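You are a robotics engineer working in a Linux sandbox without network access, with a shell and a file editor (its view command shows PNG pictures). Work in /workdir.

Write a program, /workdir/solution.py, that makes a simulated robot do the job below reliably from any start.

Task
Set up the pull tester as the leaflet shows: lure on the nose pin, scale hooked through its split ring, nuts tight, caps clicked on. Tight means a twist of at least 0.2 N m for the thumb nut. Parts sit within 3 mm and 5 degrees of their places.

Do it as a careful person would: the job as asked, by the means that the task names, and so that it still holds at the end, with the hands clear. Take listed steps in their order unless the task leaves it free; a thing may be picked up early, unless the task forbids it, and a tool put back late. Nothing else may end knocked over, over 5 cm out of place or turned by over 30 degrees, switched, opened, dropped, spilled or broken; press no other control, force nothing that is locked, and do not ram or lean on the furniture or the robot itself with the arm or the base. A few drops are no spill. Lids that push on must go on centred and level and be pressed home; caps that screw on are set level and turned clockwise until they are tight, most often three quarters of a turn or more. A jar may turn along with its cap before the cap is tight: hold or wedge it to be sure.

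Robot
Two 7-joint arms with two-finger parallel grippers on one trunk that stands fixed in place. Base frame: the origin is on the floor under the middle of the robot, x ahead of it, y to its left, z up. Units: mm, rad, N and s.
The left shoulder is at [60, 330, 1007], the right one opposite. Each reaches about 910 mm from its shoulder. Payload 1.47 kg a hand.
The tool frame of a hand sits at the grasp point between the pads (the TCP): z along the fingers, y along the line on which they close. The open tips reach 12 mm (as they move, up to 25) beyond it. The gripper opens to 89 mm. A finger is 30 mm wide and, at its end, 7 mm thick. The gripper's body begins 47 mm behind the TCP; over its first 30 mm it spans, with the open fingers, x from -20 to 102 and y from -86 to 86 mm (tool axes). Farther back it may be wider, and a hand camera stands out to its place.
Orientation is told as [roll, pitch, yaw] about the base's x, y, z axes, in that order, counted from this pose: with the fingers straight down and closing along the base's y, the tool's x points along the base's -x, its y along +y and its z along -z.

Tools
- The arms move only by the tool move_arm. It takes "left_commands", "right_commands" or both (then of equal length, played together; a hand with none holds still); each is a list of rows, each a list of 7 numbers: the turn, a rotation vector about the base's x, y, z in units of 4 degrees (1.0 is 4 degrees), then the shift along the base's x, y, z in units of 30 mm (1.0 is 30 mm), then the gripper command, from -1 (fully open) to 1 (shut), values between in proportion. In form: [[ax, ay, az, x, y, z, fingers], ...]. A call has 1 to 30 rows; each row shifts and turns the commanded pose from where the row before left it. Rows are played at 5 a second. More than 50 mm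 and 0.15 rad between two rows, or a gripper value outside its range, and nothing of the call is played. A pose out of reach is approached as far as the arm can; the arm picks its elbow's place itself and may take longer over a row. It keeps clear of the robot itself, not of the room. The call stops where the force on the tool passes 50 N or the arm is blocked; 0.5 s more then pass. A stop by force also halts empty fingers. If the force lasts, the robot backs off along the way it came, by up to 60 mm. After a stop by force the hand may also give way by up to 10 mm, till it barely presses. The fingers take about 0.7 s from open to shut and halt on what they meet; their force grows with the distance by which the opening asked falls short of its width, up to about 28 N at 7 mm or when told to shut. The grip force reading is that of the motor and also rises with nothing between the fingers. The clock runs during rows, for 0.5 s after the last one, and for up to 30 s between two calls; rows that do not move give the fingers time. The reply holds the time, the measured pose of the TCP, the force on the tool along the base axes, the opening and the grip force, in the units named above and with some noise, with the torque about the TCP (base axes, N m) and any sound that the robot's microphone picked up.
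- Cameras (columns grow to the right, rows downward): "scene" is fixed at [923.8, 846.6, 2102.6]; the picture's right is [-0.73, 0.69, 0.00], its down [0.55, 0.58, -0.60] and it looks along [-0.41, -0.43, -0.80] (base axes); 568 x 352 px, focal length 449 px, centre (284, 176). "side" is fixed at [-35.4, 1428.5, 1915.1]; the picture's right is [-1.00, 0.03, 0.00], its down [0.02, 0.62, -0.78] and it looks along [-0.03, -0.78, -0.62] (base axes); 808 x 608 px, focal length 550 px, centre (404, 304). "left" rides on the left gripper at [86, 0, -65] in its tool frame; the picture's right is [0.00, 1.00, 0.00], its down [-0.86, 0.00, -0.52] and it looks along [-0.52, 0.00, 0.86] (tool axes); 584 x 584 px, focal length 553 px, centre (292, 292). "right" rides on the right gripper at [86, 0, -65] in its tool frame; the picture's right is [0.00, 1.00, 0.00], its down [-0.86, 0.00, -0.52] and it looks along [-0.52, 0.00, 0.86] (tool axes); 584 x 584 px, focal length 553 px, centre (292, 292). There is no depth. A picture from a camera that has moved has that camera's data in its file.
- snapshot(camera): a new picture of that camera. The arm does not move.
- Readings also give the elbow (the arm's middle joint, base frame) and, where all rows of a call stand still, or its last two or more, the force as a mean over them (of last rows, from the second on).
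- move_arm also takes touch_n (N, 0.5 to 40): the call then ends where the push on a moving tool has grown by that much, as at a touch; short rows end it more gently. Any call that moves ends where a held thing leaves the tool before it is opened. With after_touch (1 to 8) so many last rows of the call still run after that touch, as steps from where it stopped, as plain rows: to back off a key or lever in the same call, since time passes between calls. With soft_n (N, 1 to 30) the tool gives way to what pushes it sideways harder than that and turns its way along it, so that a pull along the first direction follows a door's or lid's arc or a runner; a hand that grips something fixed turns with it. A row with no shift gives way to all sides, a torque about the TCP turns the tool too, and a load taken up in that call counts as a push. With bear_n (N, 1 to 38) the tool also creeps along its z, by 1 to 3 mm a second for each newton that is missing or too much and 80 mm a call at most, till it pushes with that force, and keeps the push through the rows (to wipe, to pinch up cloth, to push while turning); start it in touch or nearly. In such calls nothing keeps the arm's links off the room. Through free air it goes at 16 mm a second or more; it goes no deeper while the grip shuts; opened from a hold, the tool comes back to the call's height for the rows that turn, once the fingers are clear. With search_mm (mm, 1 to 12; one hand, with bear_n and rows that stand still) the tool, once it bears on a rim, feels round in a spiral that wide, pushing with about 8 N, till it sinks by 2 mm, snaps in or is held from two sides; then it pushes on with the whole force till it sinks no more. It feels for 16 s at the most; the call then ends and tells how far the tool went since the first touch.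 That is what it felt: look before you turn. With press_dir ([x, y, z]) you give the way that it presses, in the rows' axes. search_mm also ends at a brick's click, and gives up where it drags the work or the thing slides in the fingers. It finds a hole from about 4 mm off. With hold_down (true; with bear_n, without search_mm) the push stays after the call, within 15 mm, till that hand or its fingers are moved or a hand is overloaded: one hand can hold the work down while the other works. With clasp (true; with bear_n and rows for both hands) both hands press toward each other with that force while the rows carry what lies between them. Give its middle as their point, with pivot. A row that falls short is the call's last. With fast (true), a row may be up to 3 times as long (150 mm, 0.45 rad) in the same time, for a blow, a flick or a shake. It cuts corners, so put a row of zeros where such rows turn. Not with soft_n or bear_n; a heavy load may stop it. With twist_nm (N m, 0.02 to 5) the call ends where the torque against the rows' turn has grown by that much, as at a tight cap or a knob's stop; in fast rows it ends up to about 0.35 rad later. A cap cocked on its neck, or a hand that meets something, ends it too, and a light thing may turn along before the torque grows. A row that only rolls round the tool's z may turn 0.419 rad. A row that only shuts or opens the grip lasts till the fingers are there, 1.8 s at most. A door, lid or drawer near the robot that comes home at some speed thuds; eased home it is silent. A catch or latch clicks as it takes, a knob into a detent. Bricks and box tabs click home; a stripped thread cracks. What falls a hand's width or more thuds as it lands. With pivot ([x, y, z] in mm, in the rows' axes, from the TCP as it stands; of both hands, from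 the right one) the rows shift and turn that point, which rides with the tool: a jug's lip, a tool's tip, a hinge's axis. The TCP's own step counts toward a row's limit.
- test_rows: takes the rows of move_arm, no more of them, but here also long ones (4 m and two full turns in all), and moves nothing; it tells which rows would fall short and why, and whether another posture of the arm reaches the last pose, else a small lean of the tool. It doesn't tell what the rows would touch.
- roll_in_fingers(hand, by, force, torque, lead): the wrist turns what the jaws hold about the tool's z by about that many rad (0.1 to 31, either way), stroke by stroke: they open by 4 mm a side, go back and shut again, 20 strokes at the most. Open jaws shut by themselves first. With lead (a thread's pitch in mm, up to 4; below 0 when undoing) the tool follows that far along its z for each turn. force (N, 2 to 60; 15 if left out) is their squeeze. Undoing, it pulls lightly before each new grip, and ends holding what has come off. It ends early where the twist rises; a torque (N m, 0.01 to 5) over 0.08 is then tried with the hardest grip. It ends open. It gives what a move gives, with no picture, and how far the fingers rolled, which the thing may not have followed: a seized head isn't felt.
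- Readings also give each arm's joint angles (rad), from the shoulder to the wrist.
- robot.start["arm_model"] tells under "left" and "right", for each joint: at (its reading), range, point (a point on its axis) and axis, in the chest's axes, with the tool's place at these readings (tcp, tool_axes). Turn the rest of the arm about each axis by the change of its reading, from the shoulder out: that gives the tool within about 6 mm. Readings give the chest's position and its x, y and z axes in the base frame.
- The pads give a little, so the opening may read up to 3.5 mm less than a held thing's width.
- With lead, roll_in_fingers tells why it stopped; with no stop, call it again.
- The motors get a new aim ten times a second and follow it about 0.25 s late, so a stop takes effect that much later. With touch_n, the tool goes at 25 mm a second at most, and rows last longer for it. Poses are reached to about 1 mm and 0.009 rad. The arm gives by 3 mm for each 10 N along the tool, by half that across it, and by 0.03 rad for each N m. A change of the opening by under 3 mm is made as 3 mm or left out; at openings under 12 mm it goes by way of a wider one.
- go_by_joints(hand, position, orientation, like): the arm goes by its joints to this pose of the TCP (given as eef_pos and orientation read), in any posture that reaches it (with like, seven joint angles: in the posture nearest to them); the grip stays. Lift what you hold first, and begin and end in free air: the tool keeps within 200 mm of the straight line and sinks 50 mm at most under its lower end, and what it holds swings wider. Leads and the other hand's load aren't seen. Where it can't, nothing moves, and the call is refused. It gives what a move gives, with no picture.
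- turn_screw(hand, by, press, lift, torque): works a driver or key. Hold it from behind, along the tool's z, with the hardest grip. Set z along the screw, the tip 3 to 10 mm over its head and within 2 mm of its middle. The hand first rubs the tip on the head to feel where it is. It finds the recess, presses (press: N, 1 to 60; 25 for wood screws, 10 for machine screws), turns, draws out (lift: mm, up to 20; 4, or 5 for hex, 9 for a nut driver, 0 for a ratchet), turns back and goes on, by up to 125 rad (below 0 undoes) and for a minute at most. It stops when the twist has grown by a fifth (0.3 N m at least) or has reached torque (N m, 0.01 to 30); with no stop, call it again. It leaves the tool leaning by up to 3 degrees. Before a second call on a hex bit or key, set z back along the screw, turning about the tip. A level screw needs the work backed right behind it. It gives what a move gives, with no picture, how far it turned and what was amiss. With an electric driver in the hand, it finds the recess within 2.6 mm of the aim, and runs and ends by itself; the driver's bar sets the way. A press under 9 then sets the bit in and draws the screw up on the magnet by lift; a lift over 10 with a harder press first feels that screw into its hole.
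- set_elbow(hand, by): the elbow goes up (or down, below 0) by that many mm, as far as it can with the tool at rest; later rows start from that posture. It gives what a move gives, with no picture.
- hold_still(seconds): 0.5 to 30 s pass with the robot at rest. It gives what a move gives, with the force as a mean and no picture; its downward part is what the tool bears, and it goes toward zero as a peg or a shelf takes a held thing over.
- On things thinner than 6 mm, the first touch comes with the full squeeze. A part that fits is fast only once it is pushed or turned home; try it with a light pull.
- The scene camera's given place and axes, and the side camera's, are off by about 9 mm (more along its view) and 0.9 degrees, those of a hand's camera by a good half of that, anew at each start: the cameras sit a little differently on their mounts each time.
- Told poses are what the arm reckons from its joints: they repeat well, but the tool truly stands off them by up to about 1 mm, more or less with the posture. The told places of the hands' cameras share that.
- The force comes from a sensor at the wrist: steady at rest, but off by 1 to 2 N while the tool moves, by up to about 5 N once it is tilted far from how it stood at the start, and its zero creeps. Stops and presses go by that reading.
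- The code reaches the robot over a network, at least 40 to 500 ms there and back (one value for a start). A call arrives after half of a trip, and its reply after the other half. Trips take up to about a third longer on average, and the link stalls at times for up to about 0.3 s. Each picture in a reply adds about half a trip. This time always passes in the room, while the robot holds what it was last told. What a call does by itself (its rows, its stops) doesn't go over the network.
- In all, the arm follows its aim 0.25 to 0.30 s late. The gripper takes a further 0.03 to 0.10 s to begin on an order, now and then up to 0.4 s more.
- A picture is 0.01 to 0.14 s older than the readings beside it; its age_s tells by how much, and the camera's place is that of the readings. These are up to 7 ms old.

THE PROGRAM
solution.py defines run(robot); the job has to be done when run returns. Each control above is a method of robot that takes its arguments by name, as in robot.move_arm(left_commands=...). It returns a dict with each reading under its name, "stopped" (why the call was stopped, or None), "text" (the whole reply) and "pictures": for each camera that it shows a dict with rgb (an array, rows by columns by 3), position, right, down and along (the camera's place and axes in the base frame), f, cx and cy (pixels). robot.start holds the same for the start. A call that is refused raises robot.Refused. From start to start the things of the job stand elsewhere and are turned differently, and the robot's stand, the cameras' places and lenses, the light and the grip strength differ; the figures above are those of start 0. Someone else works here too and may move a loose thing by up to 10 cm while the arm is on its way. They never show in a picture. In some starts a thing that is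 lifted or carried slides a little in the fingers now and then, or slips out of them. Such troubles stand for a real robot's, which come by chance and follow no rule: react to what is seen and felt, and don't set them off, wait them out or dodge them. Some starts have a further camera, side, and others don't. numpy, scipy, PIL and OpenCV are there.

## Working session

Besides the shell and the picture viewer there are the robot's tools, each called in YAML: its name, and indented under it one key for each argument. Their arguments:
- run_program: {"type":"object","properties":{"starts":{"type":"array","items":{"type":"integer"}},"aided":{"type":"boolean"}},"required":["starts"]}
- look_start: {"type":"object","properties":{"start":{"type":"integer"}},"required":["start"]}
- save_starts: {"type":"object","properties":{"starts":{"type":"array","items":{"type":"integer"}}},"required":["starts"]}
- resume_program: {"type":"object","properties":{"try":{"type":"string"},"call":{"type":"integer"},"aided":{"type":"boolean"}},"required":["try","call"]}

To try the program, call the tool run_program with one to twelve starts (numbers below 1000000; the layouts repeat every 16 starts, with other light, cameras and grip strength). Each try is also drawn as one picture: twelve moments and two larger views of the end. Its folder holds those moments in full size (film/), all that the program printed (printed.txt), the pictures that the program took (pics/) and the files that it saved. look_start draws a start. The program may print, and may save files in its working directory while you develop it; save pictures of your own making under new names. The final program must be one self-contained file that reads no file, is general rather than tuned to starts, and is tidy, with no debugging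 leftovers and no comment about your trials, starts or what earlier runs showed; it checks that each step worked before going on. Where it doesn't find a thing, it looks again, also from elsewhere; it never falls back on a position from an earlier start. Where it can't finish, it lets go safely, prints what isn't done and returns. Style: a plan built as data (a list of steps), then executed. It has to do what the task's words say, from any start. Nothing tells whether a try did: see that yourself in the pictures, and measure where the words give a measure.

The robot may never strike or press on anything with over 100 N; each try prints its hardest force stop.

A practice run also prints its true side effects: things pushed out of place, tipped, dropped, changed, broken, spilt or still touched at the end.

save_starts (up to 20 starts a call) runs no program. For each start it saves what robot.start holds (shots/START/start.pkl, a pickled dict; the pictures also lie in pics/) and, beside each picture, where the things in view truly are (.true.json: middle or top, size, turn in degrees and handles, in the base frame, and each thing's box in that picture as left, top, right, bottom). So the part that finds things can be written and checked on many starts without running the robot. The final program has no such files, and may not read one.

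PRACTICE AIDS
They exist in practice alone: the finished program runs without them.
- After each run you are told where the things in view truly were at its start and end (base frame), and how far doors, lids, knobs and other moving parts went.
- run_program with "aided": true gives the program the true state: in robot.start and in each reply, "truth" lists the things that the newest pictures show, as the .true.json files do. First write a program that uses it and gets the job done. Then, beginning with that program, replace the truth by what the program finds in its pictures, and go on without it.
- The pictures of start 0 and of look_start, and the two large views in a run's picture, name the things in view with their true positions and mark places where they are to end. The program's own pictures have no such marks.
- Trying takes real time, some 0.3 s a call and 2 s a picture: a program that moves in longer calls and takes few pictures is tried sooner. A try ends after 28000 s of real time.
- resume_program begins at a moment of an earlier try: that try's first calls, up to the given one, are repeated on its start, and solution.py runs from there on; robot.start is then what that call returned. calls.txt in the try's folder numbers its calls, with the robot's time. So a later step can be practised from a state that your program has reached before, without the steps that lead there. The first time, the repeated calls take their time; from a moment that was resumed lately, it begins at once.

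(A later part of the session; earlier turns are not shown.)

```bash
cd /workdir; cat src/d_search.py
```

```text
# ---------------------------------------------------------------------------
# Finding things by their colours
# ---------------------------------------------------------------------------

# Against the board's grey, as logarithms: lightness, red over green, green over blue; then the spread of each.
COLOURS = {
    'wood': [(0.0, 0.28, 0.40, 0.3, 0.045, 0.06), (-0.35, 0.37, 0.47, 0.5, 0.06, 0.09)],
    'grey': [(-0.03, 0.0, 0.0, 0.1, 0.035, 0.035), (-0.03, 0.0, 0.0, 0.17, 0.035, 0.035)],
    'blue': [(-0.2, -0.10, -0.11, 0.25, 0.05, 0.05)],
    'cloth': [(-0.45, -0.42, -0.10, 0.35, 0.12, 0.07)],
    'white': [(0.9, 0.0, 0.05, 0.2, 0.05, 0.06), (0.3, 0.06, 0.11, 0.4, 0.04, 0.05)],
    'black': [(-1.3, 0.04, 0.03, 0.45, 0.08, 0.09), (-1.4, 0.17, 0.19, 0.35, 0.07, 0.08),
              (-0.65, 0.03, 0.02, 0.22, 0.03, 0.03)],
    'steel': [(-0.8, -0.1, -0.1, 0.5, 0.15, 0.15), (0.6, 0.0, 0.0, 0.5, 0.05, 0.06),
              (-0.1, 0.06, 0.08, 0.45, 0.06, 0.08)],
    'paper': [(0.45, 0.10, 0.14, 0.3, 0.05, 0.05), (-0.9, -0.02, 0.02, 0.45, 0.12, 0.14)],
    'red': [(-0.65, 1.53, 0.12, 0.4, 0.18, 0.08)],
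    'orange': [(0.2, 0.76, 0.54, 0.2, 0.11, 0.09), (-0.3, 0.93, 0.74, 0.45, 0.09, 0.13)],
    'amber': [(-0.4, 0.64, 0.78, 0.35, 0.13, 0.17), (-0.55, 0.74, 1.1, 0.35, 0.09, 0.18)],
    'brass': [(-0.3, 0.40, 1.2, 0.4, 0.06, 0.2), (0.85, 0.0, 0.6, 0.2, 0.06, 0.3),
              (0.45, 0.18, 1.08, 0.25, 0.12, 0.2), (-1.1, 0.42, 1.05, 0.35, 0.13, 0.32)],
    'dial': [(0.6, 0.14, 0.6, 0.2, 0.07, 0.15), (0.2, 0.27, 0.98, 0.3, 0.08, 0.16), (-0.6, 0.35, 1.0, 0.5, 0.1, 0.3)],
    'yellow': [(0.3, 0.25, 1.15, 0.2, 0.08, 0.22), (-0.25, 0.35, 1.37, 0.45, 0.06, 0.18)],
    'belly': [(-0.25, 0.21, 0.8, 0.35, 0.16, 0.14), (-1.0, 0.1, 0.45, 0.6, 0.15, 0.28)],
    'back': [(-1.3, -0.22, 0.39, 0.45, 0.2, 0.18), (-1.5, 0.0, 0.1, 0.5, 0.1, 0.1)],
}
SHINY = ('brass', 'dial', 'steel')
NEUTRAL = ('grey', 'black')     # their lightness counts against that of the board close by
CONVINCING = 0.55               # the share of a part's edges that the pictures bear out
TABLE_HEIGHT = 740.0
WORKSPACE = ((700, 0), (420, 850))


def colour_odds(view, room):
    """For each colour, a picture of the log odds (within -2 and 2) that a pixel has it."""
    if view.colours is None:
        r, g, b = np.log(np.float32(view.small / view.lens.grey + 0.08)).transpose(2, 0, 1)
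        light = (r + g + b) / 3
        plain = np.exp(3 * light - 200 * ((r - g) ** 2 + (g - b) ** 2)) * (light < 0.45)
        shade = light - cv2.blur(plain * light, (75, 75)) / (cv2.blur(plain, (75, 75)) + 0.02)

        def density(name, row):
            redness = np.where(view.small[..., 0] > 248, np.maximum(r - g, row[1]), r - g)      # red burns out first
            features = zip((shade if name in NEUTRAL else light, redness, g - b), row, row[3:])
            return np.exp(-0.5 * sum(((f - mean) / spread) ** 2 for f, mean, spread in features)) / math.prod(row[3:])

        likely = {name: sum(density(name, row) for row in rows) / len(rows) for name, rows in COLOURS.items()}
        board, bed = (np.float32(view.cover(thing.shape.solids, thing.T, 2)) for thing in (room.board, room.bed))
        common = {'wood': 1 - 0.9 * board, 'grey': board, 'blue': bed, 'cloth': 0.3 * (1 - board)}
        shares = {name: likely[name] * common.get(name, 0.04) for name in COLOURS}
        total = sum(shares.values())
        view.colours = {name: np.float16(np.clip(np.log((likely[name] + 0.01) / (total - shares[name] + 1)), -2, 2))
                        for name in COLOURS}
        for name in SHINY:
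            view.colours[name][(view.small.min(-1) > 175) & (r + g + b > 1.5) & (view.colours[name] < 1)] = 1
        view.colours['any'] = np.zeros(r.shape, np.float16)
    return view.colours


class Grid:
    """Square cells on the table."""

    def __init__(self, middle, half, cell):
        self.origin, self.cell = np.subtract(middle[:2], half), cell
        self.shape = tuple(int(2 * h / cell) + 1 for h in half)

    def points(self, z):
        cells = np.indices(self.shape).transpose(1, 2, 0)
        return np.dstack([self.origin + cells * self.cell, np.full(self.shape, z)])

    def index(self, points):
        cells = np.rint((points[..., :2] - self.origin) / self.cell).astype(int)
        return np.clip(cells[..., 0], 0, self.shape[0] - 1), np.clip(cells[..., 1], 0, self.shape[1] - 1)

    def chart(self, views, pictures, z):
        """The mean of the views' pictures over the level z, and where it is known; the last channel weighs them."""
        points = self.points(z)
        total = sum(cv2.remap(picture, np.float32(view.project(points) / 2 - 0.25), None, cv2.INTER_LINEAR)
                    for view, picture in zip(views, pictures))
        return total[..., :-1] / np.maximum(total[..., -1:], 1), np.minimum(total[..., -1], 1)


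class Ground(Grid):
    """The height of the table and of these things on it."""

    def __init__(self, table, things):
        super().__init__(*WORKSPACE, 1.0)
        self.table, self.grown = table, {0: np.full(self.shape, table, np.float32)}
        for thing in things:
            for corners, planes in thing.shape.solids:
                self.add(apply(thing.T, corners), planes @ inv(thing.T))
            wires = apply(thing.T, thing.shape.rounds[:, :3])
            np.maximum.at(self.grown[0], self.index(wires), wires[:, 2])

    def add(self, corners, planes):
        cells = np.column_stack(self.index(corners))
        low, high = cells.min(0), cells.max(0) + 1
        inside = np.zeros(high - low, np.uint8)
        cv2.fillConvexPoly(inside, cv2.convexHull(np.int32(cells - low)[:, ::-1]), 1)
        x, y = (self.origin[i] + np.arange(low[i], high[i]) for i in range(2))
        top = np.min([-(a * x[:, None] + b * y + d) / c for a, b, c, d in planes if c > 0.2], axis=0)
        window = self.grown[0][low[0]:high[0], low[1]:high[1]]
        np.maximum(window, inside * np.clip(top, corners[:, 2].min(), corners[:, 2].max()), out=window)

    def height(self, points, grow=0):
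        """The height under the points, with all outlines grown (or shrunk) by so many mm."""
        if grow not in self.grown:
            self.grown[grow] = (cv2.dilate if grow > 0 else cv2.erode)(self.grown[0], disc(abs(grow)))
        return self.grown[grow][self.index(points)]

    def gap(self, points, grow=0):
        """By how much the lowest of the points (last axis but one) clears the ground."""
        return (points[..., 2] - self.height(points, grow)).min(-1)

    def space(self, room):
        """For each cell, how far the bare table or the bare board reaches around it."""
        if 'space' not in self.grown:
            bare = cv2.erode(np.uint8(room.bare), disc(4))[room.grid.index(self.points(0))]
            levels = (bare & (np.abs(self.grown[0] - z) < 0.5) for z in (room.table, room.table + BOARD_THICKNESS))
            self.grown['space'] = sum(cv2.distanceTransform(level, cv2.DIST_L2, 3) for level in levels)
        return self.grown['space']

    def drop(self, points, poses, grow=-4):
        return shifted(poses, -self.gap(apply(poses, points), grow)[..., None] * EZ)


def disc(radius):
    return cv2.getStructuringElement(cv2.MORPH_ELLIPSE, (2 * radius + 1,) * 2)


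def slide(chart, template):
    return cv2.filter2D(np.float32(chart), -1, np.float32(template), borderType=cv2.BORDER_CONSTANT)


def find_board(views):
    """The pose of the board, which with the bed on it is the one large thing that is not the table's warm colour."""
    grid, pictures = Grid(*WORKSPACE, 4.0), []
    for view in views:
        warmth = np.log((view.small[..., 0] + 6.0) / (view.small[..., 2] + 6.0))
        shown = ~view.fingers(6)
        cold = np.clip(np.percentile(warmth[shown], 85) - warmth, 0, 1)
        pictures.append(np.float32(np.dstack([cold * shown, shown])))
    cold, known = grid.chart(views, pictures, TABLE_HEIGHT + 15)
    best, cells = (0, None), Grid((0, 0), (280, 400), grid.cell).points(0)
    for yaw in np.radians(np.arange(-24, 25, 3)):
        local = cells @ rot(yaw * EZ)
        on_board = (np.abs(local[..., :2]) < (120, 350)).all(-1)
        on_bed = (np.abs(local - BED_ON_BOARD)[..., :2] < (50, 180)).all(-1)
        template = 0.66 * on_board + 0.3 * on_bed
        gain = 2 * slide(cold[..., 0], template) - slide(known, template ** 2)
        share = gain.max() / (template ** 2).sum()
        if share > best[0]:
            place = grid.points(TABLE_HEIGHT + BOARD_THICKNESS)[np.unravel_index(gain.argmax(), gain.shape)]
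            best = (share, pose(place, rot(yaw * EZ)))
    return best[1] if best[0] > 0.45 else None


def board_grey(views, board, bed):
    points = apply(board.T, board.shape.patches[(board.shape.colours == 'grey') & (board.shape.patches[:, 5] > 0), :3])
    samples = []
    for view in views:
        pixels = view.project(points)
        u, v = (pixels[view.inside(pixels, 10) & ~view.hidden(points, [bed])] / 2).astype(int).T
        samples.append(view.small[v, u])
    return np.median(np.vstack(samples), axis=0)


class Room:
    """All that has been found: the furniture of the job, the parts, and the stretch of table that parts may lie on."""

    def __init__(self, board, bed):
        self.board, self.bed, self.things = board, bed, [board, bed]
        self.table = board.T[2, 3] - BOARD_THICKNESS
        self.grid = Grid(*WORKSPACE, 4.0)
        self.bare = np.ones(self.grid.shape, bool)

    def without(self, thing):
        return [other for other in self.things if other is not thing]

    def fixed(self):
        return [thing for thing in self.things if thing.home is not None or not thing.kind.holds]

    def loose(self):
        return [thing for thing in self.things if thing.home is None and thing.kind.holds]

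    def move_bed(self, T):
        self.bed.T = T
        for thing in self.things:
            if thing.home is not None:
                thing.T = T @ thing.home

    def level(self):
        """Takes the heights of board, table and leaflet from the bed, whose edges are the sharpest."""
        self.table = self.bed.T[2, 3] - BED_THICKNESS - BOARD_THICKNESS
        for thing in self.without(self.bed):
            thing.T[2, 3] = self.table + BOARD_THICKNESS * (thing is self.board)

    def add_leaflet(self, views):
        behind = self.board.T @ pose([(255, y, -BOARD_THICKNESS) for y in (-120, 0, 120)])
        leaflet = Thing(LEAFLET, Search(LEAFLET, views, self, []).climb(behind, 22, 0.06, 0, 11)[0])
        fit(views, {leaflet: [5, 5, 0.01, 1e-4, 1e-4, 0.03]}, self.things, ROUGH)
        self.things.append(leaflet)

    def chart_table(self, views):
        """Keeps the board and the wood around it, and so leaves out the floor, the wall and large things."""
        pictures = []
        for view in views:
            covers = [view.cover(thing.shape.solids, thing.T, 2) for thing in self.fixed()]
            shown = ~np.any([view.fingers(2), *covers], axis=0)
            pictures.append(np.float32(np.dstack([(colour_odds(view, self)['wood'] > 0) * shown, shown])))
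        wood = self.grid.chart(views, pictures, self.table)[0][..., 0] > 0.4
        wood = cv2.morphologyEx(np.uint8(wood), cv2.MORPH_OPEN, disc(2)) > 0
        on_board = (np.abs(apply(inv(self.board.T), self.grid.points(0))[..., :2]) < (135, 365)).all(-1)
        self.bare = cv2.erode(cv2.morphologyEx(np.uint8(wood | on_board), cv2.MORPH_CLOSE, disc(12)), disc(1)) > 0

    def off_table(self, view):
        v, u = np.indices(view.small.shape[:2]) * 2 + 0.5
        rays = np.dstack([u - view.centre[0], v - view.centre[1], np.full(u.shape, view.f)]) @ view.T[:3, :3].T
        hits = view.eye + rays * (self.table - view.eye[2]) / np.minimum(rays[..., 2:], -1)
        return ~self.bare[self.grid.index(hits)]


class Search:
    """What some views say about where a part of one kind may be, the other things being where they are.

    Parts that are fitted higher over the bed than `level` lie on it, and not under it."""

    def __init__(self, kind, views, room, others, level=math.inf):
        self.kind, self.room, self.others = kind, room, others
        self.ground = Ground(room.table, [thing for thing in room.fixed()
                                          if thing in others and (thing.home is None or thing.home[2, 3] < level)])
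        self.names, codes = np.unique(kind.shape.colours, return_inverse=True)
        self.least = 0.42 if 'black' in self.names else 0.27        # shadows pass for black
        self.random = np.random.default_rng(0)
        areas, count = kind.shape.patches[:, 6], 2000 if kind is LEAFLET else 240
        picked = np.searchsorted(np.cumsum(areas), (np.arange(count) + self.random.random(count)) / count * areas.sum())
        self.patches, self.codes, self.area = kind.shape.patches[picked], codes[picked], areas.sum() / count
        self.pictures = {view: self.evidence(view) for view in views}
        self.backdrop = functools.cache(self.backdrop)

    def evidence(self, view):
        """The odds for each of the part's colours, and as last channel how much a pixel counts."""
        odds = colour_odds(view, self.room)
        picture = np.float32(np.dstack([odds[name] for name in self.names] + [odds['any'] + 1]))
        for thing in self.others:
            if thing.kind is not BOARD and view.inside(view.project(thing.middle), -400):
                taken = view.cover(thing.shape.solids[thing.kind is BED:], thing.T, 2)
                if thing in self.room.fixed() and thing.kind is not LEAFLET:
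                    theirs = np.max([odds[name][taken] for name in set(thing.shape.colours) - {'any'}], axis=0)
                    taken[taken] = theirs > picture[taken, :-1][:, self.names != 'any'].max(-1) - 1
                picture[taken] = np.append(np.full(len(self.names), -0.1), 0.2)
        picture[view.fingers(2) | self.room.off_table(view)] = 0
        picture[[0, -1]] = picture[:, [0, -1]] = 0
        return picture

    def backdrop(self, view):
        """Points on the edges of the other things, and how plainly this view shows each."""
        found = [Edges(view, thing, self.others, 3) for thing in self.others if thing.kind is not LEAFLET]
        points = [apply(edges.thing.T, edges.points) for edges in found]
        plainness = [(edges.misses(0.7)[1] - 0.25) * np.minimum(edges.weights, 1) for edges in found]
        return np.vstack([np.zeros((0, 3)), *points]), np.concatenate([[], *plainness])

    def seen_through(self, thing, view):
        """How much shows of other things' edges that the part would hide."""
        points, plainness = self.backdrop(view)
        return max(plainness[view.hidden(points, [thing])].sum(), 0)

    def seeing(self, points):
        return [view for view in self.pictures if view.inside(view.project(points), 5).any()]

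    def weigh(self, poses):
        """For each pose: the mean odds over what shows, the area that a view shows, and the share that is seen."""
        points = apply(poses, self.patches[:, :3])
        normals = self.patches[:, 3:6] @ np.swapaxes(poses[..., :3, :3], -1, -2)
        odds, area, looks = np.zeros((3,) + points.shape[:-1])
        for view in self.seeing(points[..., ::24, :]):
            facing = np.maximum(dot(normals, unit(view.eye - points)), 0) * self.area
            u, v = np.moveaxis(np.clip(view.project(points) / 2 + 0.25, 0, view.size // 2 - 1).astype(int), -1, 0)
            counts = self.pictures[view][v, u, -1]
            odds += self.pictures[view][v, u, self.codes] * facing
            area += counts * facing
            looks += counts
        odds, area = dot(odds, 1 / np.maximum(looks, 1)), dot(area, 1 / np.maximum(looks, 1))
        return odds / np.maximum(area, 1), area, np.minimum(looks, 1).mean(-1)

    def score(self, poses):
        odds, area, _ = self.weigh(poses)
        return np.sqrt(area) * (odds - 1 + np.cos(self.kind.leaning(poses)))

    def climb(self, poses, shift, turn, tilt, rounds):
        """Improves each pose by trying many near it, and nearer with each round. Returns them best first."""
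        parents = np.repeat(poses[:, None], 4, axis=1)
        for narrow in 0.75 ** np.arange(rounds):
            tried = np.tile(parents, (1, 9, 1, 1))
            steps = self.random.normal(size=tried.shape[:2] + (6,)) * narrow * [shift, shift, 0, tilt, tilt, turn]
            steps *= self.random.random(steps.shape) < 0.6
            steps[:, :4] = 0
            tried = shifted(turned(tried, steps[..., 3:], apply(tried, self.kind.middle)), steps[..., :3])
            tried = self.ground.drop(self.kind.shape.skin, tried)
            scores = self.score(tried)
            parents = np.take_along_axis(tried, np.argsort(-scores, axis=1)[:, :4, None, None], axis=1)
        return parents[np.argsort(-scores.max(1)), 0]

    def guesses(self, middle, half):
        """For the strongest patches of the part's telling colours: the part lying there in each of its ways."""
        kind, grid = self.kind, Grid(middle, half, 4.0)
        telling = ~np.isin(self.names, ('any', 'steel'))
        marked = self.patches[telling[self.codes], :3]
        anchor, size = marked.mean(0), norm(marked.std(0))
        pictures = [np.dstack([np.maximum(picture[..., :-1][..., telling].max(-1), 0), picture[..., -1]])
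                    for picture in self.pictures.values()]
        chart = grid.chart(self.pictures, pictures, self.room.table + 20)[0][..., 0]
        heat = cv2.GaussianBlur(chart, (0, 0), 0.6 * size / grid.cell, borderType=cv2.BORDER_CONSTANT)
        peaks = np.argwhere((heat == cv2.dilate(heat, disc(4))) & (heat > max(0.08, 0.25 * heat.max())))
        found, R = [], rot(np.outer(np.arange(24) * PI / 12, EZ)) @ np.array(kind.rests)[:, None]
        for peak in sorted(peaks, key=lambda peak: -heat[tuple(peak)])[:10]:
            spot = np.append(grid.origin + grid.cell * peak, 0)
            poses = self.ground.drop(kind.shape.skin, pose(spot - R @ anchor, R))
            scores = self.score(poses)
            found.append((scores.max(), poses[np.arange(len(poses)), scores.argmax(1)]))
        return [poses for _, poses in sorted(found, key=lambda pair: -pair[0])]

    def rested(self, T):
        """The pose that the part tips into from this one, its middle staying over the same spot."""
        turns = np.arange(13) * 2.4
        ways = np.column_stack([np.cos(turns), np.sin(turns), 0 * turns]) * (turns > 0)[:, None]
        angle = 0.06
        for _ in range(30):
            tried = self.ground.drop(self.kind.shape.cloud, turned(T, angle * ways, apply(T, self.kind.middle)), -1)
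            best = (apply(tried, self.kind.middle)[:, 2] + 0.02 * (turns > 0)).argmin()
            T, angle, ways = tried[best], angle * (1 if best else 0.5), ways @ rot(0.3 * EZ)
            if angle < 0.01:
                break
        return T

    def sharpen(self, T, passes, resting):
        """The part fitted to the edges near that pose, with marks for the fit."""
        thing = Thing(self.kind, self.rested(self.kind.levelled(T)) if resting else T)
        views = self.seeing(apply(T, thing.shape.hull))
        flat = resting and self.kind.leaning(thing.T) < 0.04
        if flat:
            thing.T = self.ground.drop(thing.shape.cloud, self.kind.levelled(thing.T), -1)
        rise, tilt = (0.01 if self.kind.sheet else 0.2, 0.002) if flat else (0.7, 0.04) if resting else (2, 0.1)
        fit(views, {thing: [3, 3, rise, tilt, tilt, 0.2]}, self.others, passes)
        borne, due = support(views, thing, self.others)
        borne -= 2 * sum(self.seen_through(thing, view) for view in views)
        odds, area, _ = self.weigh(thing.T)
        cloud = apply(thing.T, thing.shape.cloud)
        afloat = max(self.ground.gap(cloud, -1), -self.ground.gap(cloud, -4))
        thing.odds, thing.borne, thing.resting = odds, borne / max(due, 40), resting
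        thing.merit = (((1 + 0.06 * resting) * borne - 0.33 * due) / max(len(views), 1) + 0.015 * odds * area
                       - 2 * np.clip(afloat - 1, 0, 3) + 2 * thing.T[2, 2])
        return thing

    def best_of(self, poses, ways, *rivals):
        things = [self.sharpen(T, ROUGH[1:] + FINE, resting) for T in poses for resting in ways]
        return max(things + list(rivals), key=operator.attrgetter('merit'))

    def settle(self, poses):
        """The best of these poses and of others turned from it."""
        pair = [self.best_of(poses, [resting]) for resting in (False, True)]
        best = self.best_of([], [], *pair)
        if best.odds > 0 and best.borne > 0.15:
            if self.kind.leaning(best.T) > 0.04 or best.borne < CONVINCING:
                pair[0] = self.best_of([best.T @ shake for shake in self.kind.shakes], [False], pair[0])
            for thing in pair:
                best = self.best_of([thing.T @ twin for twin in self.kind.twins], [thing.resting], thing, best)
            best = self.best_of([best.T], (False, True), best)
        return best

    def likely(self, thing):
        return thing.odds > min(0.3, 1.8 - 4 * thing.borne) and thing.borne > self.least

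    def find(self, middle, half, known=()):
        """Goes through the spots where the part may be till it is plainly there, and else takes the likeliest."""
        found = []
        for poses in self.guesses(middle, half) or [()]:
            if len(poses):
                poses = self.climb(self.climb(poses, 6, 0.2, 0.2, 3)[:3], 3, 0.12, 0.15, 8)
                scores = self.score(poses)
                poses = poses[scores >= scores[0] - 0.3 * abs(scores[0])]
            poses, known = [*poses, *known], ()
            found += filter(self.likely, [self.settle(poses)] if poses else [])
            if any(thing.borne > CONVINCING and thing.odds > 0.7 for thing in found):
                break
        return max(found, key=operator.attrgetter('merit'), default=None)


def confirm(thing, view, room):
    """Whether one more view shows the part where its earlier views did; if so, it is fitted to them all."""
    others, again = room.without(thing), Thing(thing.kind, thing.T)
    tilt = 0.03 if thing.kind.leaning(thing.T) > 0.02 else 0.002
    fit(thing.views + [view], {again: [1, 1, 0.3, tilt, tilt, 0.02]}, others, ROUGH[1:] + FINE)
    fit([view], {again: [0.5, 0.5, 0.1, 0.002, 0.002, 0.005]}, others, ROUGH[2:] + FINE)
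    borne, due = support([view], again, others)
    odds = Search(thing.kind, [view], room, others).weigh(again.T)[0]
    thing.T = again.T
    return borne > due * (0.15 if odds > 0 else 0.42)


def find_in_hand(view, thing, others):
    """The pose of a held part. It counts as slid or turned between the pads only where the picture clearly says so."""
    axes, pads = view.tool[:3, :3], apply(view.tool, 16 * EZ)
    roll = 0.05 if thing.kind is LURE else 0.008

    def fitted(T, spreads, passes):
        guess = Thing(thing.kind, T)
        fit([view], {guess: spreads}, others, passes, axes, lying=False)
        borne, due = support([view], guess, others)
        return borne / (due + 15), due, guess.T

    share, due, still = fitted(thing.T, [0.5, 0.3, 0.5, roll, 0.01, roll], ROUGH[2:] + FINE)
    slid = max((fitted(shifted(turned(thing.T, axes @ (0, turn, 0), pads), axes @ (x, 0, z)),
                       [1.5, 0.4, 1.5, roll, 0.03, roll], ROUGH + FINE)
                for x, z, turn in np.vstack([np.zeros(3), np.diag([4, 4, 0.15]), -np.diag([4, 4, 0.15])])),
               key=operator.itemgetter(0))
    return slid[2] if slid[0] > share + 0.1 and due > 35 else still
```

```bash
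cd /workdir; cat dev/hooks.py; cat dev/mk.py; diff data/src_015/g_job.py src/g_job.py | head -150
```

```text
# ===== development hooks =====
import pickle as _pk, time as _tm, sys as _sys, os as _os, traceback as _tb
np.set_printoptions(precision=2, suppress=True, linewidth=200); cv2.setNumThreads(1)
_NAMES={'lure cradle':CRADLE,'striped pike lure':LURE,'clamp bridge':BRIDGE,'pull lever':LEVER,'brass spring scale':SCALE,'grooved guard post':POST,'amber guard':GUARD,'thumb nut':NUT,'pivot cap':PIVOT_CAP,'peg cap':PEG_CAP,'pull tester bed':BED,'tester board':BOARD,'pull tester leaflet':LEAFLET}
_KINDS={k.name:k for k in _NAMES.values()}
class _D: step=None; drop=[]; log=None; n=0; t=0; truth=[]; job=None; views=[]; events=[]; depth=0; sb=0; failed=0; t0=_tm.time()
def _say(*a):
    _D.log.write('%d %.0fs %.0fc '%(_D.n,_D.t,_tm.process_time())+' '*_D.depth+' '.join(map(str,a))+'\n'); _D.log.flush()
def _cmp(th):
    h=th.shape.hull; c=apply(th.T,(h.max(0)+h.min(0))/2); L=[t for t in _D.truth if _NAMES.get(t['name']) is th.kind]
    tilt=np.degrees(np.arccos(np.clip(th.T[2,2],-1,1))); s='%s at %s tilt %.1f'%(th.kind.name,c.round(1),tilt)
    if not L: return s
    t=min(L,key=lambda t:norm(c-t['centre'])); ax=th.T[:3,1]; dy=(np.degrees(np.arctan2(-ax[1],-ax[0]))-t['yaw']+180)%360-180
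    if len(th.kind.spins) in(2,4): dy=(dy+90)%180-90
    if th.kind.sheet: tilt=min(tilt,180-tilt); t=dict(t,tilt=min(t["tilt"],180-t["tilt"]))
    if th.kind.round or t['tilt']>60: dy=0
    d=c-t['centre']; bad=norm(d)>2.2 or abs(tilt-t['tilt'])>4 or abs(dy)>3
    return s+' /%s err %s dyaw %.0f'%(t['tilt'],d.round(1),dy)+(' BAD' if bad else '')
class _Robot:
    def __init__(s,r): s.r=r; s.start=r.start; s.Refused=r.Refused
    def __getattr__(s,name):
        def f(**k):
            if _D.t>_MAXT+150 or _tm.time()-_D.t0>_MAXREAL: raise SystemError('dev: out of time')
            try: out=getattr(s.r,name)(**k)
            except s.r.Refused as e: _say('REFUSED',name,e); raise
            _D.n+=1; _D.t=out.get('time',_D.t)
            if name=='snapshot':
                _D.truth=out.get('truth') or []; _D.pic=out['pictures'][k['camera']]
            else:
                h=k.get('hand') or ('left' if 'left_commands' in k else 'right'); opt={a:b for a,b in k.items() if a in('touch_n','bear_n','twist_nm')}
                extra=' / '.join(l for l in out['text'].split('\n') if not l.startswith(('left','right','chest','time')))
                _D.calls.write('%d %s %s %s n%d %s %s %s F%s M%s w%s %s %s\n'%(_D.n,_D.t,name[:2],h[0],len(k.get(h+'_commands',[])),opt or '',out[h+'_eef_pos'],out[h+'_orientation'],out[h+'_contact_force'],out[h+'_ft_torque'],out[h+'_gripper_width'],out[h+'_finger_force'],extra[:330])); _D.calls.flush()
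                if 'bear_n' in k or any(w in extra.lower() for w in('click','thud','crack','sound','hear','micro')) or (out['stopped'] and not opt): _say('  >',extra[:260])
            return out
        return f
def _state(job):
    r=job.room
    return dict(n=_D.n,lens=[(a.lens.mount.copy(),a.lens.shift.copy(),a.lens.grey,(a.lens.matrix.copy(),a.lens.vector.copy()),a.opening) for a in job.arms],tight=set(job.fitted),fast=r and [(t.caught,t.fast) for t in r.things],
      things=r and [(t.kind.name,t.T.copy(),t.home) for t in r.things],bare=r and np.packbits(r.bare),table=r and r.table,
      parts={k:r.things.index(t) for k,t in job.parts.items() if t in r.things})
def _restore(job,s):
    for a,(m,sh,g,b,o) in zip(job.arms,s['lens']): a.lens.mount,a.lens.shift,a.lens.grey,a.opening=m.copy(),sh.copy(),g,o; a.lens.matrix,a.lens.vector=b if type(b) is tuple else (a.lens.matrix,a.lens.vector)
    th=[Thing(_KINDS[k],T.copy()) for k,T,_ in s['things']]
    for t,(_,_,h) in zip(th,s['things']): t.home=h
    job.room=r=Room(th[0],th[1]); r.things=th; r.table=s['table']; r.bare=np.unpackbits(s['bare'])[:r.bare.size].reshape(r.bare.shape)>0
    job.parts={k:th[i] for k,i in s['parts'].items()}; job.fitted=set(s['tight'])
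    for t,f in zip(th,s.get('fast',[])): t.caught,t.fast=f
def _event(what,**k):
    _pk.dump(dict(what=what,state=_state(_D.job),truth=_D.truth,**k),_D.ev); _D.ev.flush()
def _wrap(cls,name,before=None,after=None):
    f=getattr(cls,name) if cls else globals()[name]
    def g(*a,**k):
        c=before(*a,**k) if before else None
        out=f(*a,**k)
        if after: after(out,c,*a,**k)
        return out
    setattr(cls,name,g) if cls else globals().__setitem__(name,g)
def _looked(v,c,arm):
    v.n=_D.n; p=_D.pic
    _pk.dump(dict(what='view',n=_D.n,arm=arm.name,pic={k:x for k,x in p.items() if k!='rgb'},png=cv2.imencode('.png',np.ascontiguousarray(p['rgb']))[1],tool=v.told@inv(CAMERA),w=float(arm.read('gripper_width')),truth=_D.truth),_D.ev); _D.ev.flush()
def _lean(T): return np.degrees(np.arccos(np.clip(-T[2,2],-1,1)))*np.sign(T[2,0]+1e-6)
def _err(job,th,step):
    g=job.place(step,th.T); return 'off %s %s'%((th.middle-apply(g,th.kind.middle)).round(1),np.degrees(offset(g,th.T)[3:]).round(1))
def _install():
    _wrap(Arm,'look',after=_looked)
    _wrap(Job,'survey',after=lambda o,c,j:[_say('lens',[np.r_[a.lens.mount[:3],a.lens.mount[3:]*1e3,a.lens.shift].round(1) for a in j.arms],'bed',j.room.bed.T[:3,3],'missing',[k.name for k in j.missing()])])
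    _wrap(Job,'gather',before=lambda j,v,*a,**k:(j.missing() and _event('gather',views=[x.n for x in v],args=a),len(j.room.things))[1],after=lambda o,c,j,*a,**k:[_say('found',_cmp(t) if a[1:] else '%s %s'%(t.kind.name,t.middle.round()),'%.1f/%.2f'%(t.odds,t.borne)) for t in j.room.things[c:]])
    def step0(j,s): _D.step=s; _event('step',step=s.name); _say('=====',s.name)
    _wrap(Job,'carry_out',before=step0)
    _wrap(Job,'refit',before=lambda j,t,v,m,h:(_event('refit',thing=j.room.things.index(t),views=[x.n for x in v],args=(m,h)),t.middle)[1],after=lambda o,c,j,t,*a:_say('refit',_cmp(t),'moved %.1f'%norm(t.middle-c)) if o else _say('LOST',t.kind.name,c.round()))
    _wrap(Job,'refit_bed',before=lambda j,v:j.room.bed.T.copy(),after=lambda o,c,j,v:norm(offset(c,j.room.bed.T)*[1,1,1,0,0,150])>.6 and _say('bed moved',offset(c,j.room.bed.T)[[0,1,2,5]]*[1,1,1,57],'now',j.room.bed.T[:3,3]))
    _wrap(Job,'locate',after=lambda t,c,j,s:norm(t.middle-apply(j.place(s),t.kind.middle))<20 and _say('sits?',_err(j,t,s)))
    _wrap(None,'plan_carry',before=lambda a,t,*r:_event('plan',thing=_D.job.room.things.index(t),step=_D.step.name),after=lambda c,_,a,t,*r:_say('carry',c.arm.name,'w',c.width,'lean %.0f>%.0f'%(_lean(c.tool),_lean(c.end@c.grasp)),'tip',apply(c.grasp,fingertip(c.width)*EZ).round(1),'last' if c.last else 'via %s tilt %.0f'%(c.end[:3,3].round(),np.degrees(np.arccos(np.clip(c.end[2,2],-1,1))))))
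    _wrap(Twister,'__init__',after=lambda _,c,o,*a:_say('strokes',o.arm.name,'lean %.0f'%_lean(o.grasp),'span %.0f'%np.degrees(o.span),'tip',apply(o.grasp,fingertip(25)*EZ).round(1)))
    _wrap(Twister,'stroke',after=lambda o,c,t,b,m:(o[1] or m>.3) and _say('stroke %.2f'%m,'%.2f'%o[0],o[1]))
    _wrap(Twister,'test',after=lambda o,c,t:_say('test %.2f'%o))
    _wrap(Job,'press',before=lambda j,c,s:_say('PRESS'))
    _wrap(Job,'find_bed',before=lambda j:_say('FIND BED'),after=lambda o,c,j:_say('bed now',_cmp(j.room.bed)))
    _wrap(Job,'slide',before=lambda j,*a:_say('SLIDE'))
    _wrap(Job,'sweep',before=lambda j,*a:j.room and _say('SWEEP',[k.name for k in j.missing()]))
    _wrap(None,'choose_shove',before=lambda a,t,*r:_event('shove',thing=_D.job.room.things.index(t),step=_D.step.name),after=lambda o,c,*a:_say('SHOVE',o[0].name,'lean %.0f'%_lean(o[1][0]),o[1][:,:3,3].round().tolist()))
    _wrap(Job,'recheck',before=lambda j,t,v:_event('recheck',thing=j.room.things.index(t),views=[x.n for x in v]),after=lambda o,c,j,t,v:t not in j.room.things and _say('FORGOT',_cmp(t)))
    rise=Job.rise
    def rise2(j,arm):
        rise(j,arm)
        if arm.held and _D.step.name in _D.drop: _D.drop.remove(_D.step.name); _say('DEV DROP'); arm.fingers(89); arm.fingers(0)
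    Job.rise=rise2
    _wrap(None,'confirm',before=lambda t,v,r:(_event('confirm',thing=r.things.index(t),views=[x.n for x in t.views+[v]]),t.T.copy())[1],after=lambda o,c,t,*a:(not o or norm(t.T[:3,3]-c[:3,3])>.7) and _say('confirm',o,(t.T[:3,3]-c[:3,3]).round(1)))
    _wrap(None,'find_in_hand',before=lambda v,t,o:_event('hand',thing=_D.job.room.things.index(t),views=[v.n],step=_D.step.name))
    def load(o,c,j,arm):
        t=arm.held; d=apply(arm.grip,t.kind.middle)-apply(c,t.kind.middle); _say('load slid',d.round(1),np.degrees(rotvec(arm.grip[:3,:3]@c[:3,:3].T)).round(1),_err(j,t,_D.step))
    _wrap(Job,'check_load',before=lambda j,a:a.grip.copy(),after=load)
    init=Setback.__init__
    def sb(s,*a): _say('SETBACK',*a); _D.sb+=not isinstance(s,Slip); init(s,*a)
    Setback.__init__=sb
    loc=Job.locate
    def loc2(j,s):
        if _D.sb>=_MAXSB: raise Impasse('dev: too many setbacks')
        if _D.t>_MAXT: raise Impasse('dev: time')
        return loc(j,s)
    Job.locate=loc2
    co=Job.carry_out
    def co2(j,s):
        outer=(_D.step,_D.sb); _D.sb=0; _D.depth+=1
        try: co(j,s)
        except Impasse as e:
            _say('FAILED',s.name,e); _D.failed+=1
            if _D.failed>=3 or s.name in('cradle','lever'): raise
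        finally: _D.step,_D.sb=outer; _D.depth-=1
    Job.carry_out=co2
_run=run
def run(robot):
    _D.log=open('mylog.txt','w'); _D.calls=open('mycalls.txt','w'); _D.ev=open('events.pkl','wb'); _install()
    init=Job.__init__
    def new(s,r):
        init(s,r); _D.job=s
        if _RESUME:
            st=_pk.loads(_RESUME); _restore(s,st); _D.n=st['n']; s.survey=lambda:None
            del PLAN[:[x.name for x in PLAN].index(st['step'])]
    Job.__init__=new
    _say('cwd',_os.getcwd(),robot.start['left_eef_pos'])
    skip=_SKIP.get(round(float(robot.start['left_eef_pos'][0]),1),_SKIP.get(0,()))
    PLAN[:]=[x for x in PLAN if x.name not in skip]
    _D.drop=list(_DROP.get(round(float(robot.start['left_eef_pos'][0]),1),()))
    try: _run(_Robot(robot))
    except Exception: _say(_tb.format_exc()); raise
    _say('END')
_RESUME=None; _MAXSB=3; _MAXT=1500; _MAXREAL=2400; _SKIP={}; _DROP={}
"""mk.py [final | RUN STEP]: writes solution.py"""
import os,sys,pickle; sys.path.insert(0,'/workdir/dev'); import build
def events(run):
    f=open(f'/workdir/runs/{run}/events.pkl','rb')
    while True:
        try: yield pickle.load(f)
        except Exception: return
if __name__=='__main__':
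    src=build.src
    if sys.argv[1:]!=['final']: src+=open('/workdir/dev/hooks.py').read()
    src+=os.environ.get('X','')+'\n' if os.environ.get('X') else ''
    if len(sys.argv)>2:
        e=[e for e in events(sys.argv[1]) if e['what']=='step' and e['step']==sys.argv[2]][0]; st=dict(e['state'],step=sys.argv[2])
        src+='_RESUME=%r\n'%pickle.dumps(st); print('resume at call',st['n'])
    open('/workdir/solution.py','w').write(src); compile(src,'solution.py','exec')
15c15,16
<     rest: how far above its place it may come to rest, till it is screwed down (by `thread` mm) or pressed home."""
---
>     rest: how far above its place it may come to rest, till it is screwed down (by `thread` mm) or pressed home;
>     glide: how far above its place it may be let go, to glide down by itself."""
18c19
<                  onto=(), mates=(), rest=0.0, thread=0.0):
---
>                  onto=(), mates=(), rest=0.0, thread=0.0, glide=0.0):
21c22
<         self.rest, self.thread, self.clicks = rest, thread, rest > 0 and not thread
---
>         self.rest, self.thread, self.glide, self.clicks = rest, thread, glide, rest > 0 and not thread
26c27,28
<         return lead_in + [(pose(min(self.thread + 3, self.entry - 3) * EZ), STEADY), (pose((self.thread - 1.5) * EZ), SLOW)]
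---
>         nearly, home = pose(min(self.thread + 3, self.entry - 3) * EZ), pose((self.thread - 1.5) * EZ)
>         return [*lead_in, (nearly, STEADY), (home, SLOW)]
43c45
<     Step('guard', GUARD, (SOCKET_X, 22, 14), entry=46, feel=False, lead_in=CORNER_FIRST,
---
>     Step('guard', GUARD, (SOCKET_X, 22, 14), entry=46, feel=False, lead_in=CORNER_FIRST, glide=16,
95,96c97,98
<             choice = choose_view(arms or self.arms, target, distance, self.ground(), self.ground(without), views, rolled)
<             views.append(self.view_from(*choice))
---
>             grounds = self.ground(), self.ground(without)
>             views.append(self.view_from(*choose_view(arms or self.arms, target, distance, *grounds, views, rolled)))
169d170
<         self.found = found
259,261c260,264
<         """Goes over a pose of the tool, and down to this height above it."""
<         hover = arm.raised(T, height)
<         self.use(arm).travel(arm.above(hover, self.room.table), self.ground(arm.held))
---
>         """Goes over a pose of the tool and down to this height above it, or as far as open fingers have room."""
>         hover, ground = arm.raised(T, height), self.ground(arm.held)
>         if not arm.held:
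>             hover = arm.raised(hover, max(0, 8 - ground.gap(apply(hover, np.vstack(hand_points(0, WIDEST))), 6)))
>         self.use(arm).travel(arm.above(hover, self.room.table), ground)
319c322
<             if self.sits(thing, step, step.rest, 1.4) or arm.snapped:
---
>             if self.sits(thing, step, step.rest + step.glide, 1.4) or arm.snapped:
333c336
<         """Carries the part to its place, or to the next stopover on the way there. A cap is pushed home at once."""
---
>         """Carries the part to its place, or to the next stopover on the way there."""
339,341c342
<             if not carry.last:
<                 self.set_down(arm, carry.end)
<             else:
---
>             if carry.last:
343,344c344,345
<                 if step.clicks and not arm.snapped:
<                     arm.follow([(shifted(arm.T, -14 * EZ), SLOW)], touch_n=12)
---
>             else:
>                 self.set_down(arm, carry.end)
351c352
<             thing.caught = thing.fast = step.clicks and arm.snapped
---
>             thing.caught = step.clicks and arm.snapped
412c413
<         """Pushes a cap home with the ends of the shut fingers. One that takes a second push silently was home before."""
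---
>         """Pushes a cap home with the ends of the shut fingers. One that takes two pushes silently was home before."""
```

```bash
cd /workdir; grep -n -i "snap" runs/01[456]_*/mycalls.txt | grep -v snapshot | cut -c1-330 | head -70
```

```text
runs/014_start33/mycalls.txt:447:524 984.1 mo r n10 {'touch_n': 12} [780.7, -85.1, 809.0] [0.005, 0.536, 2.882] F[-1.9, 0.3, 0.1] M[-0.18, 0.05, -0.04] w18.8 27.9 heard: snap / stopped in row 8 (right hand): the force on the tool changed by as much as was asked; the commanded pose now lies on the row's line, as far along as the 
runs/014_start33/mycalls.txt:523:621 1171.4 mo r n10 {'touch_n': 12} [755.2, -85.6, 829.8] [-0.009, 0.344, -2.098] F[0.0, 0.8, 0.2] M[-0.13, -0.07, -0.02] w18.8 27.7 heard: snap / stopped in row 9 (right hand): the force on the tool changed by as much as was asked; the commanded pose now lies on the row's line, as far along as t
runs/014_start34/mycalls.txt:476:568 1147.4 mo r n1  [783.1, -36.8, 808.3] [-0.009, 0.532, 3.131] F[-0.5, -0.5, 0.6] M[0.07, 0.0, 0.03] w28.0 0.0 heard: snap
runs/014_start34/mycalls.txt:547:657 1323.8 mo l n10 {'touch_n': 12} [754.5, -35.4, 827.8] [0.0, -0.518, -1.042] F[0.9, 1.0, 0.8] M[-0.03, 0.14, -0.09] w18.9 27.2 heard: snap / stopped in row 8 (left hand): the force on the tool changed by as much as was asked; the commanded pose now lies on the row's line, as far along as the t
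runs/014_start35/mycalls.txt:632:758 1433.4 mo r n10 {'touch_n': 12} [753.0, -150.0, 828.8] [0.002, 0.7, -1.829] F[-0.4, -0.3, 0.9] M[-0.02, 0.13, 0.06] w18.9 28.2 heard: snap / stopped in row 8 (right hand): the force on the tool changed by as much as was asked; the commanded pose now lies on the row's line, as far along as the
runs/014_start36/mycalls.txt:338:405 854.5 mo r n10 {'touch_n': 12} [736.5, -35.9, 809.2] [-0.005, 0.358, -2.095] F[0.2, 0.3, 0.6] M[-0.05, 0.03, 0.0] w18.8 24.9 heard: snap / stopped in row 8 (right hand): the force on the tool changed by as much as was asked; the commanded pose now lies on the row's line, as far along as the t
runs/014_start36/mycalls.txt:410:495 1050.2 mo r n10 {'touch_n': 12} [706.7, -35.9, 827.7] [0.002, -0.173, 1.304] F[-0.1, 0.1, 0.8] M[-0.05, 0.02, 0.02] w18.8 24.8 heard: snap / stopped in row 9 (right hand): the force on the tool changed by as much as was asked; the commanded pose now lies on the row's line, as far along as the
runs/014_start41/mycalls.txt:412:483 934.4 mo r n10 {'touch_n': 12} [735.8, -87.5, 807.2] [0.003, 0.18, -2.354] F[-0.7, -0.3, 0.6] M[-0.05, -0.17, 0.01] w18.8 24.9 heard: snap / stopped in row 7 (right hand): the force on the tool changed by as much as was asked; the commanded pose now lies on the row's line, as far along as the
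runs/014_start41/mycalls.txt:483:572 1123.3 mo r n10 {'touch_n': 12} [704.8, -92.2, 823.3] [-0.004, -0.001, -1.839] F[-0.4, 0.0, 0.6] M[-0.07, -0.06, 0.0] w18.8 24.4 heard: snap / stopped in row 8 (right hand): the force on the tool changed by as much as was asked; the commanded pose now lies on the row's line, as far along as t
runs/014_start46/mycalls.txt:665:839 1879.6 mo r n3 {'bear_n': 8} [705.4, -109.9, 815.7] [-0.012, -0.698, 1.585] F[-0.3, 1.3, 0.1] M[-0.04, -0.15, -0.01] w18.8 27.9 the right tool went since the first touch: [0.5, 0.3, -9.9] / heard: snap / stopped in row 3 (right hand): it sank and bears again, or is held from two sides; the co
runs/015_start22/mycalls.txt:391:458 799.3 mo r n10 {'touch_n': 12} [735.3, -186.3, 802.7] [0.002, 0.012, -0.515] F[-0.8, 0.2, 0.7] M[0.0, -0.15, -0.03] w18.7 28.1 heard: snap / stopped in row 8 (right hand): the force on the tool changed by as much as was asked; the commanded pose now lies on the row's line, as far along as the
runs/015_start22/mycalls.txt:461:546 957.1 mo r n10 {'touch_n': 12} [706.1, -189.9, 823.2] [0.0, 0.005, -1.309] F[-0.3, -1.3, 1.0] M[-0.02, -0.08, -0.02] w18.7 27.9 heard: snap / stopped in row 8 (right hand): the force on the tool changed by as much as was asked; the commanded pose now lies on the row's line, as far along as th
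runs/015_start26/mycalls.txt:399:466 865.6 mo r n10 {'touch_n': 12} [739.2, -281.6, 803.1] [-0.002, 0.0, 0.789] F[0.8, 0.5, 1.1] M[-0.07, -0.04, -0.03] w18.9 23.8 heard: snap / stopped in row 8 (right hand): the force on the tool changed by as much as was asked; the commanded pose now lies on the row's line, as far along as the 
runs/015_start26/mycalls.txt:452:533 981.1 mo r n10 {'touch_n': 12} [707.1, -289.1, 823.4] [-0.002, 0.002, -1.299] F[0.1, 0.4, -0.1] M[-0.04, -0.04, -0.01] w18.9 23.8 heard: snap / stopped in row 8 (right hand): the force on the tool changed by as much as was asked; the commanded pose now lies on the row's line, as far along as 
runs/015_start31/mycalls.txt:454:533 1101.2 mo r n10 {'touch_n': 12} [781.5, -37.0, 808.2] [0.0, 0.525, -3.131] F[-2.1, -0.8, 2.6] M[0.05, 0.06, 0.02] w18.7 24.9 heard: snap / stopped in row 8 (right hand): the force on the tool changed by as much as was asked; the commanded pose now lies on the row's line, as far along as the t
runs/015_start31/mycalls.txt:540:639 1336.2 mo r n8  [756.7, -34.4, 857.9] [-0.003, -0.447, 1.054] F[-0.4, 0.8, 0.6] M[-0.15, 0.0, -0.06] w0.0 19.0 heard: snap
runs/015_start37/mycalls.txt:384:451 755.2 mo r n10 {'touch_n': 12} [737.1, -36.8, 808.9] [0.0, 0.358, 2.876] F[0.1, -1.1, 0.5] M[0.15, -0.04, 0.09] w18.8 28.1 heard: snap / stopped in row 7 (right hand): the force on the tool changed by as much as was asked; the commanded pose now lies on the row's line, as far along as the too
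runs/015_start37/mycalls.txt:455:540 914.1 mo r n10 {'touch_n': 12} [705.4, -36.3, 826.5] [-0.007, -0.171, 1.312] F[-1.3, -0.9, -0.1] M[0.04, 0.0, 0.0] w18.8 28.1 heard: snap / stopped in row 9 (right hand): the force on the tool changed by as much as was asked; the commanded pose now lies on the row's line, as far along as the 
runs/015_start40/mycalls.txt:412:496 872.0 mo r n10 {'touch_n': 12} [730.6, -88.9, 806.7] [0.002, 0.185, -2.618] F[-1.4, -0.7, -0.4] M[0.0, -0.02, 0.04] w18.8 27.9 heard: snap / stopped in row 8 (right hand): the force on the tool changed by as much as was asked; the commanded pose now lies on the row's line, as far along as the
runs/015_start40/mycalls.txt:461:559 975.4 mo r n10 {'touch_n': 12} [702.3, -95.3, 824.3] [0.004, -0.002, -1.827] F[-0.3, -0.8, 1.1] M[0.11, 0.11, 0.02] w18.8 28.0 heard: snap / stopped in row 8 (right hand): the force on the tool changed by as much as was asked; the commanded pose now lies on the row's line, as far along as the
runs/015_start44/mycalls.txt:417:493 1011.9 mo l n10 {'touch_n': 12} [783.1, 13.4, 810.0] [0.002, 0.52, 3.142] F[-3.0, 0.8, 1.3] M[-0.11, 0.1, 0.02] w18.7 24.8 heard: snap / stopped in row 9 (left hand): the force on the tool changed by as much as was asked; the commanded pose now lies on the row's line, as far along as the tool
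runs/015_start44/mycalls.txt:504:606 1238.1 mo l n10 {'touch_n': 12} [754.3, 14.2, 828.8] [-0.007, 0.525, 2.093] F[-0.3, 0.6, 1.5] M[0.03, 0.07, 0.02] w18.7 23.7 heard: snap / stopped in row 9 (left hand): the force on the tool changed by as much as was asked; the commanded pose now lies on the row's line, as far along as the to
runs/015_start45/mycalls.txt:428:507 1069.9 mo r n10 {'touch_n': 12} [735.1, -185.7, 802.8] [0.003, 0.007, -0.531] F[0.2, 0.3, 1.4] M[0.04, -0.06, 0.0] w18.8 28.1 heard: snap / stopped in row 8 (right hand): the force on the tool changed by as much as was asked; the commanded pose now lies on the row's line, as far along as the 
runs/015_start45/mycalls.txt:479:572 1204.5 mo r n10 {'touch_n': 12} [705.6, -189.9, 826.2] [0.002, 0.176, -1.569] F[-0.4, 0.3, 0.6] M[-0.13, 0.06, 0.01] w18.8 27.8 heard: snap / stopped in row 8 (right hand): the force on the tool changed by as much as was asked; the commanded pose now lies on the row's line, as far along as th
runs/015_start48/mycalls.txt:401:468 923.2 mo r n10 {'touch_n': 12} [781.2, -136.0, 811.5] [-0.005, 0.536, 2.873] F[0.6, 0.3, -0.1] M[0.03, -0.22, 0.01] w18.7 27.7 heard: snap / stopped in row 7 (right hand): the force on the tool changed by as much as was asked; the commanded pose now lies on the row's line, as far along as the
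runs/015_start48/mycalls.txt:452:533 1040.2 mo r n1  [753.3, -139.2, 826.8] [-0.007, 0.173, -2.36] F[-0.4, 0.2, -0.3] M[-0.02, -0.05, -0.01] w27.5 0.0 heard: snap
runs/016_start49/mycalls.txt:411:478 851.3 mo r n1  [782.3, -86.3, 809.5] [-0.002, 0.529, 2.881] F[-0.9, 1.1, -0.5] M[-0.14, -0.15, -0.08] w27.6 0.0 heard: snap
runs/016_start49/mycalls.txt:544:643 1139.4 mo r n12 {'bear_n': 26} [764.8, -86.8, 840.1] [-0.007, 0.305, 3.138] F[-11.1, -2.6, 25.8] M[-0.27, 0.38, -0.07] w0.0 21.8 heard: snap
runs/016_start50/mycalls.txt:512:600 1057.8 mo r n8  [788.6, -37.1, 855.2] [-0.002, 0.454, -2.88] F[-0.2, -1.3, -1.1] M[0.18, -0.11, 0.11] w0.0 17.9 heard: snap
runs/016_start50/mycalls.txt:582:688 1214.6 mo l n1  [755.4, -34.8, 829.9] [-0.009, 0.532, 2.087] F[-0.2, -0.3, -0.5] M[0.03, -0.04, 0.03] w27.5 0.0 heard: snap
runs/016_start51/mycalls.txt:436:513 899.4 mo r n12 {'bear_n': 26} [794.6, -134.0, 820.7] [0.0, 0.318, -2.885] F[-12.6, -2.9, 26.0] M[-0.23, 0.33, -0.03] w0.0 21.9 heard: snap
runs/016_start51/mycalls.txt:497:590 1028.7 mo r n12 {'bear_n': 26} [761.2, -129.7, 840.2] [-0.014, -0.304, 1.046] F[-12.6, -2.7, 25.9] M[-0.27, 0.32, -0.1] w0.0 22.1 heard: snap
runs/016_start52/mycalls.txt:357:426 749.6 mo r n12 {'bear_n': 26} [746.4, -37.3, 819.6] [-0.007, 0.311, 3.136] F[-10.4, -4.9, 26.0] M[-0.16, 0.44, 0.02] w0.0 21.6 heard: snap
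runs/016_start52/mycalls.txt:428:515 908.6 mo r n1  [706.7, -37.3, 827.1] [-0.002, 0.178, -2.362] F[0.1, 0.1, -0.1] M[-0.01, 0.01, 0.01] w28.1 0.0 heard: snap
runs/016_start57/mycalls.txt:431:504 938.6 mo r n12 {'bear_n': 26} [741.3, -80.5, 819.9] [-0.005, -0.305, 1.047] F[-12.0, -4.1, 25.9] M[-0.27, 0.43, -0.03] w0.0 22.6 heard: snap
runs/016_start57/mycalls.txt:501:592 1108.8 mo r n1  [704.2, -91.7, 821.6] [0.009, -0.006, -1.846] F[0.3, 0.0, -0.1] M[0.0, 0.05, 0.01] w28.0 0.1 heard: snap
runs/016_start60/mycalls.txt:423:497 836.9 mo l n12 {'bear_n': 26} [787.0, 12.0, 822.7] [-0.004, -0.621, 0.004] F[-14.0, 5.7, 25.7] M[0.14, 0.0, -0.02] w0.0 22.0 heard: snap
runs/016_start60/mycalls.txt:495:585 991.9 mo l n6  [758.3, 9.8, 857.7] [-0.006, 0.45, 2.355] F[-0.9, 0.3, 0.9] M[0.01, -0.07, 0.01] w0.0 22.8 heard: snap
runs/016_start62/mycalls.txt:405:476 898.0 mo r n1  [736.2, -85.5, 805.5] [-0.003, 0.181, -2.878] F[0.4, 0.0, -0.5] M[0.01, 0.06, -0.02] w28.0 0.1 heard: snap
runs/016_start62/mycalls.txt:503:596 1147.0 mo r n12 {'bear_n': 26} [705.9, -84.2, 835.9] [0.014, 0.0, -1.309] F[-10.6, -4.0, 25.6] M[-0.08, 0.45, -0.02] w0.0 21.6 heard: snap
```

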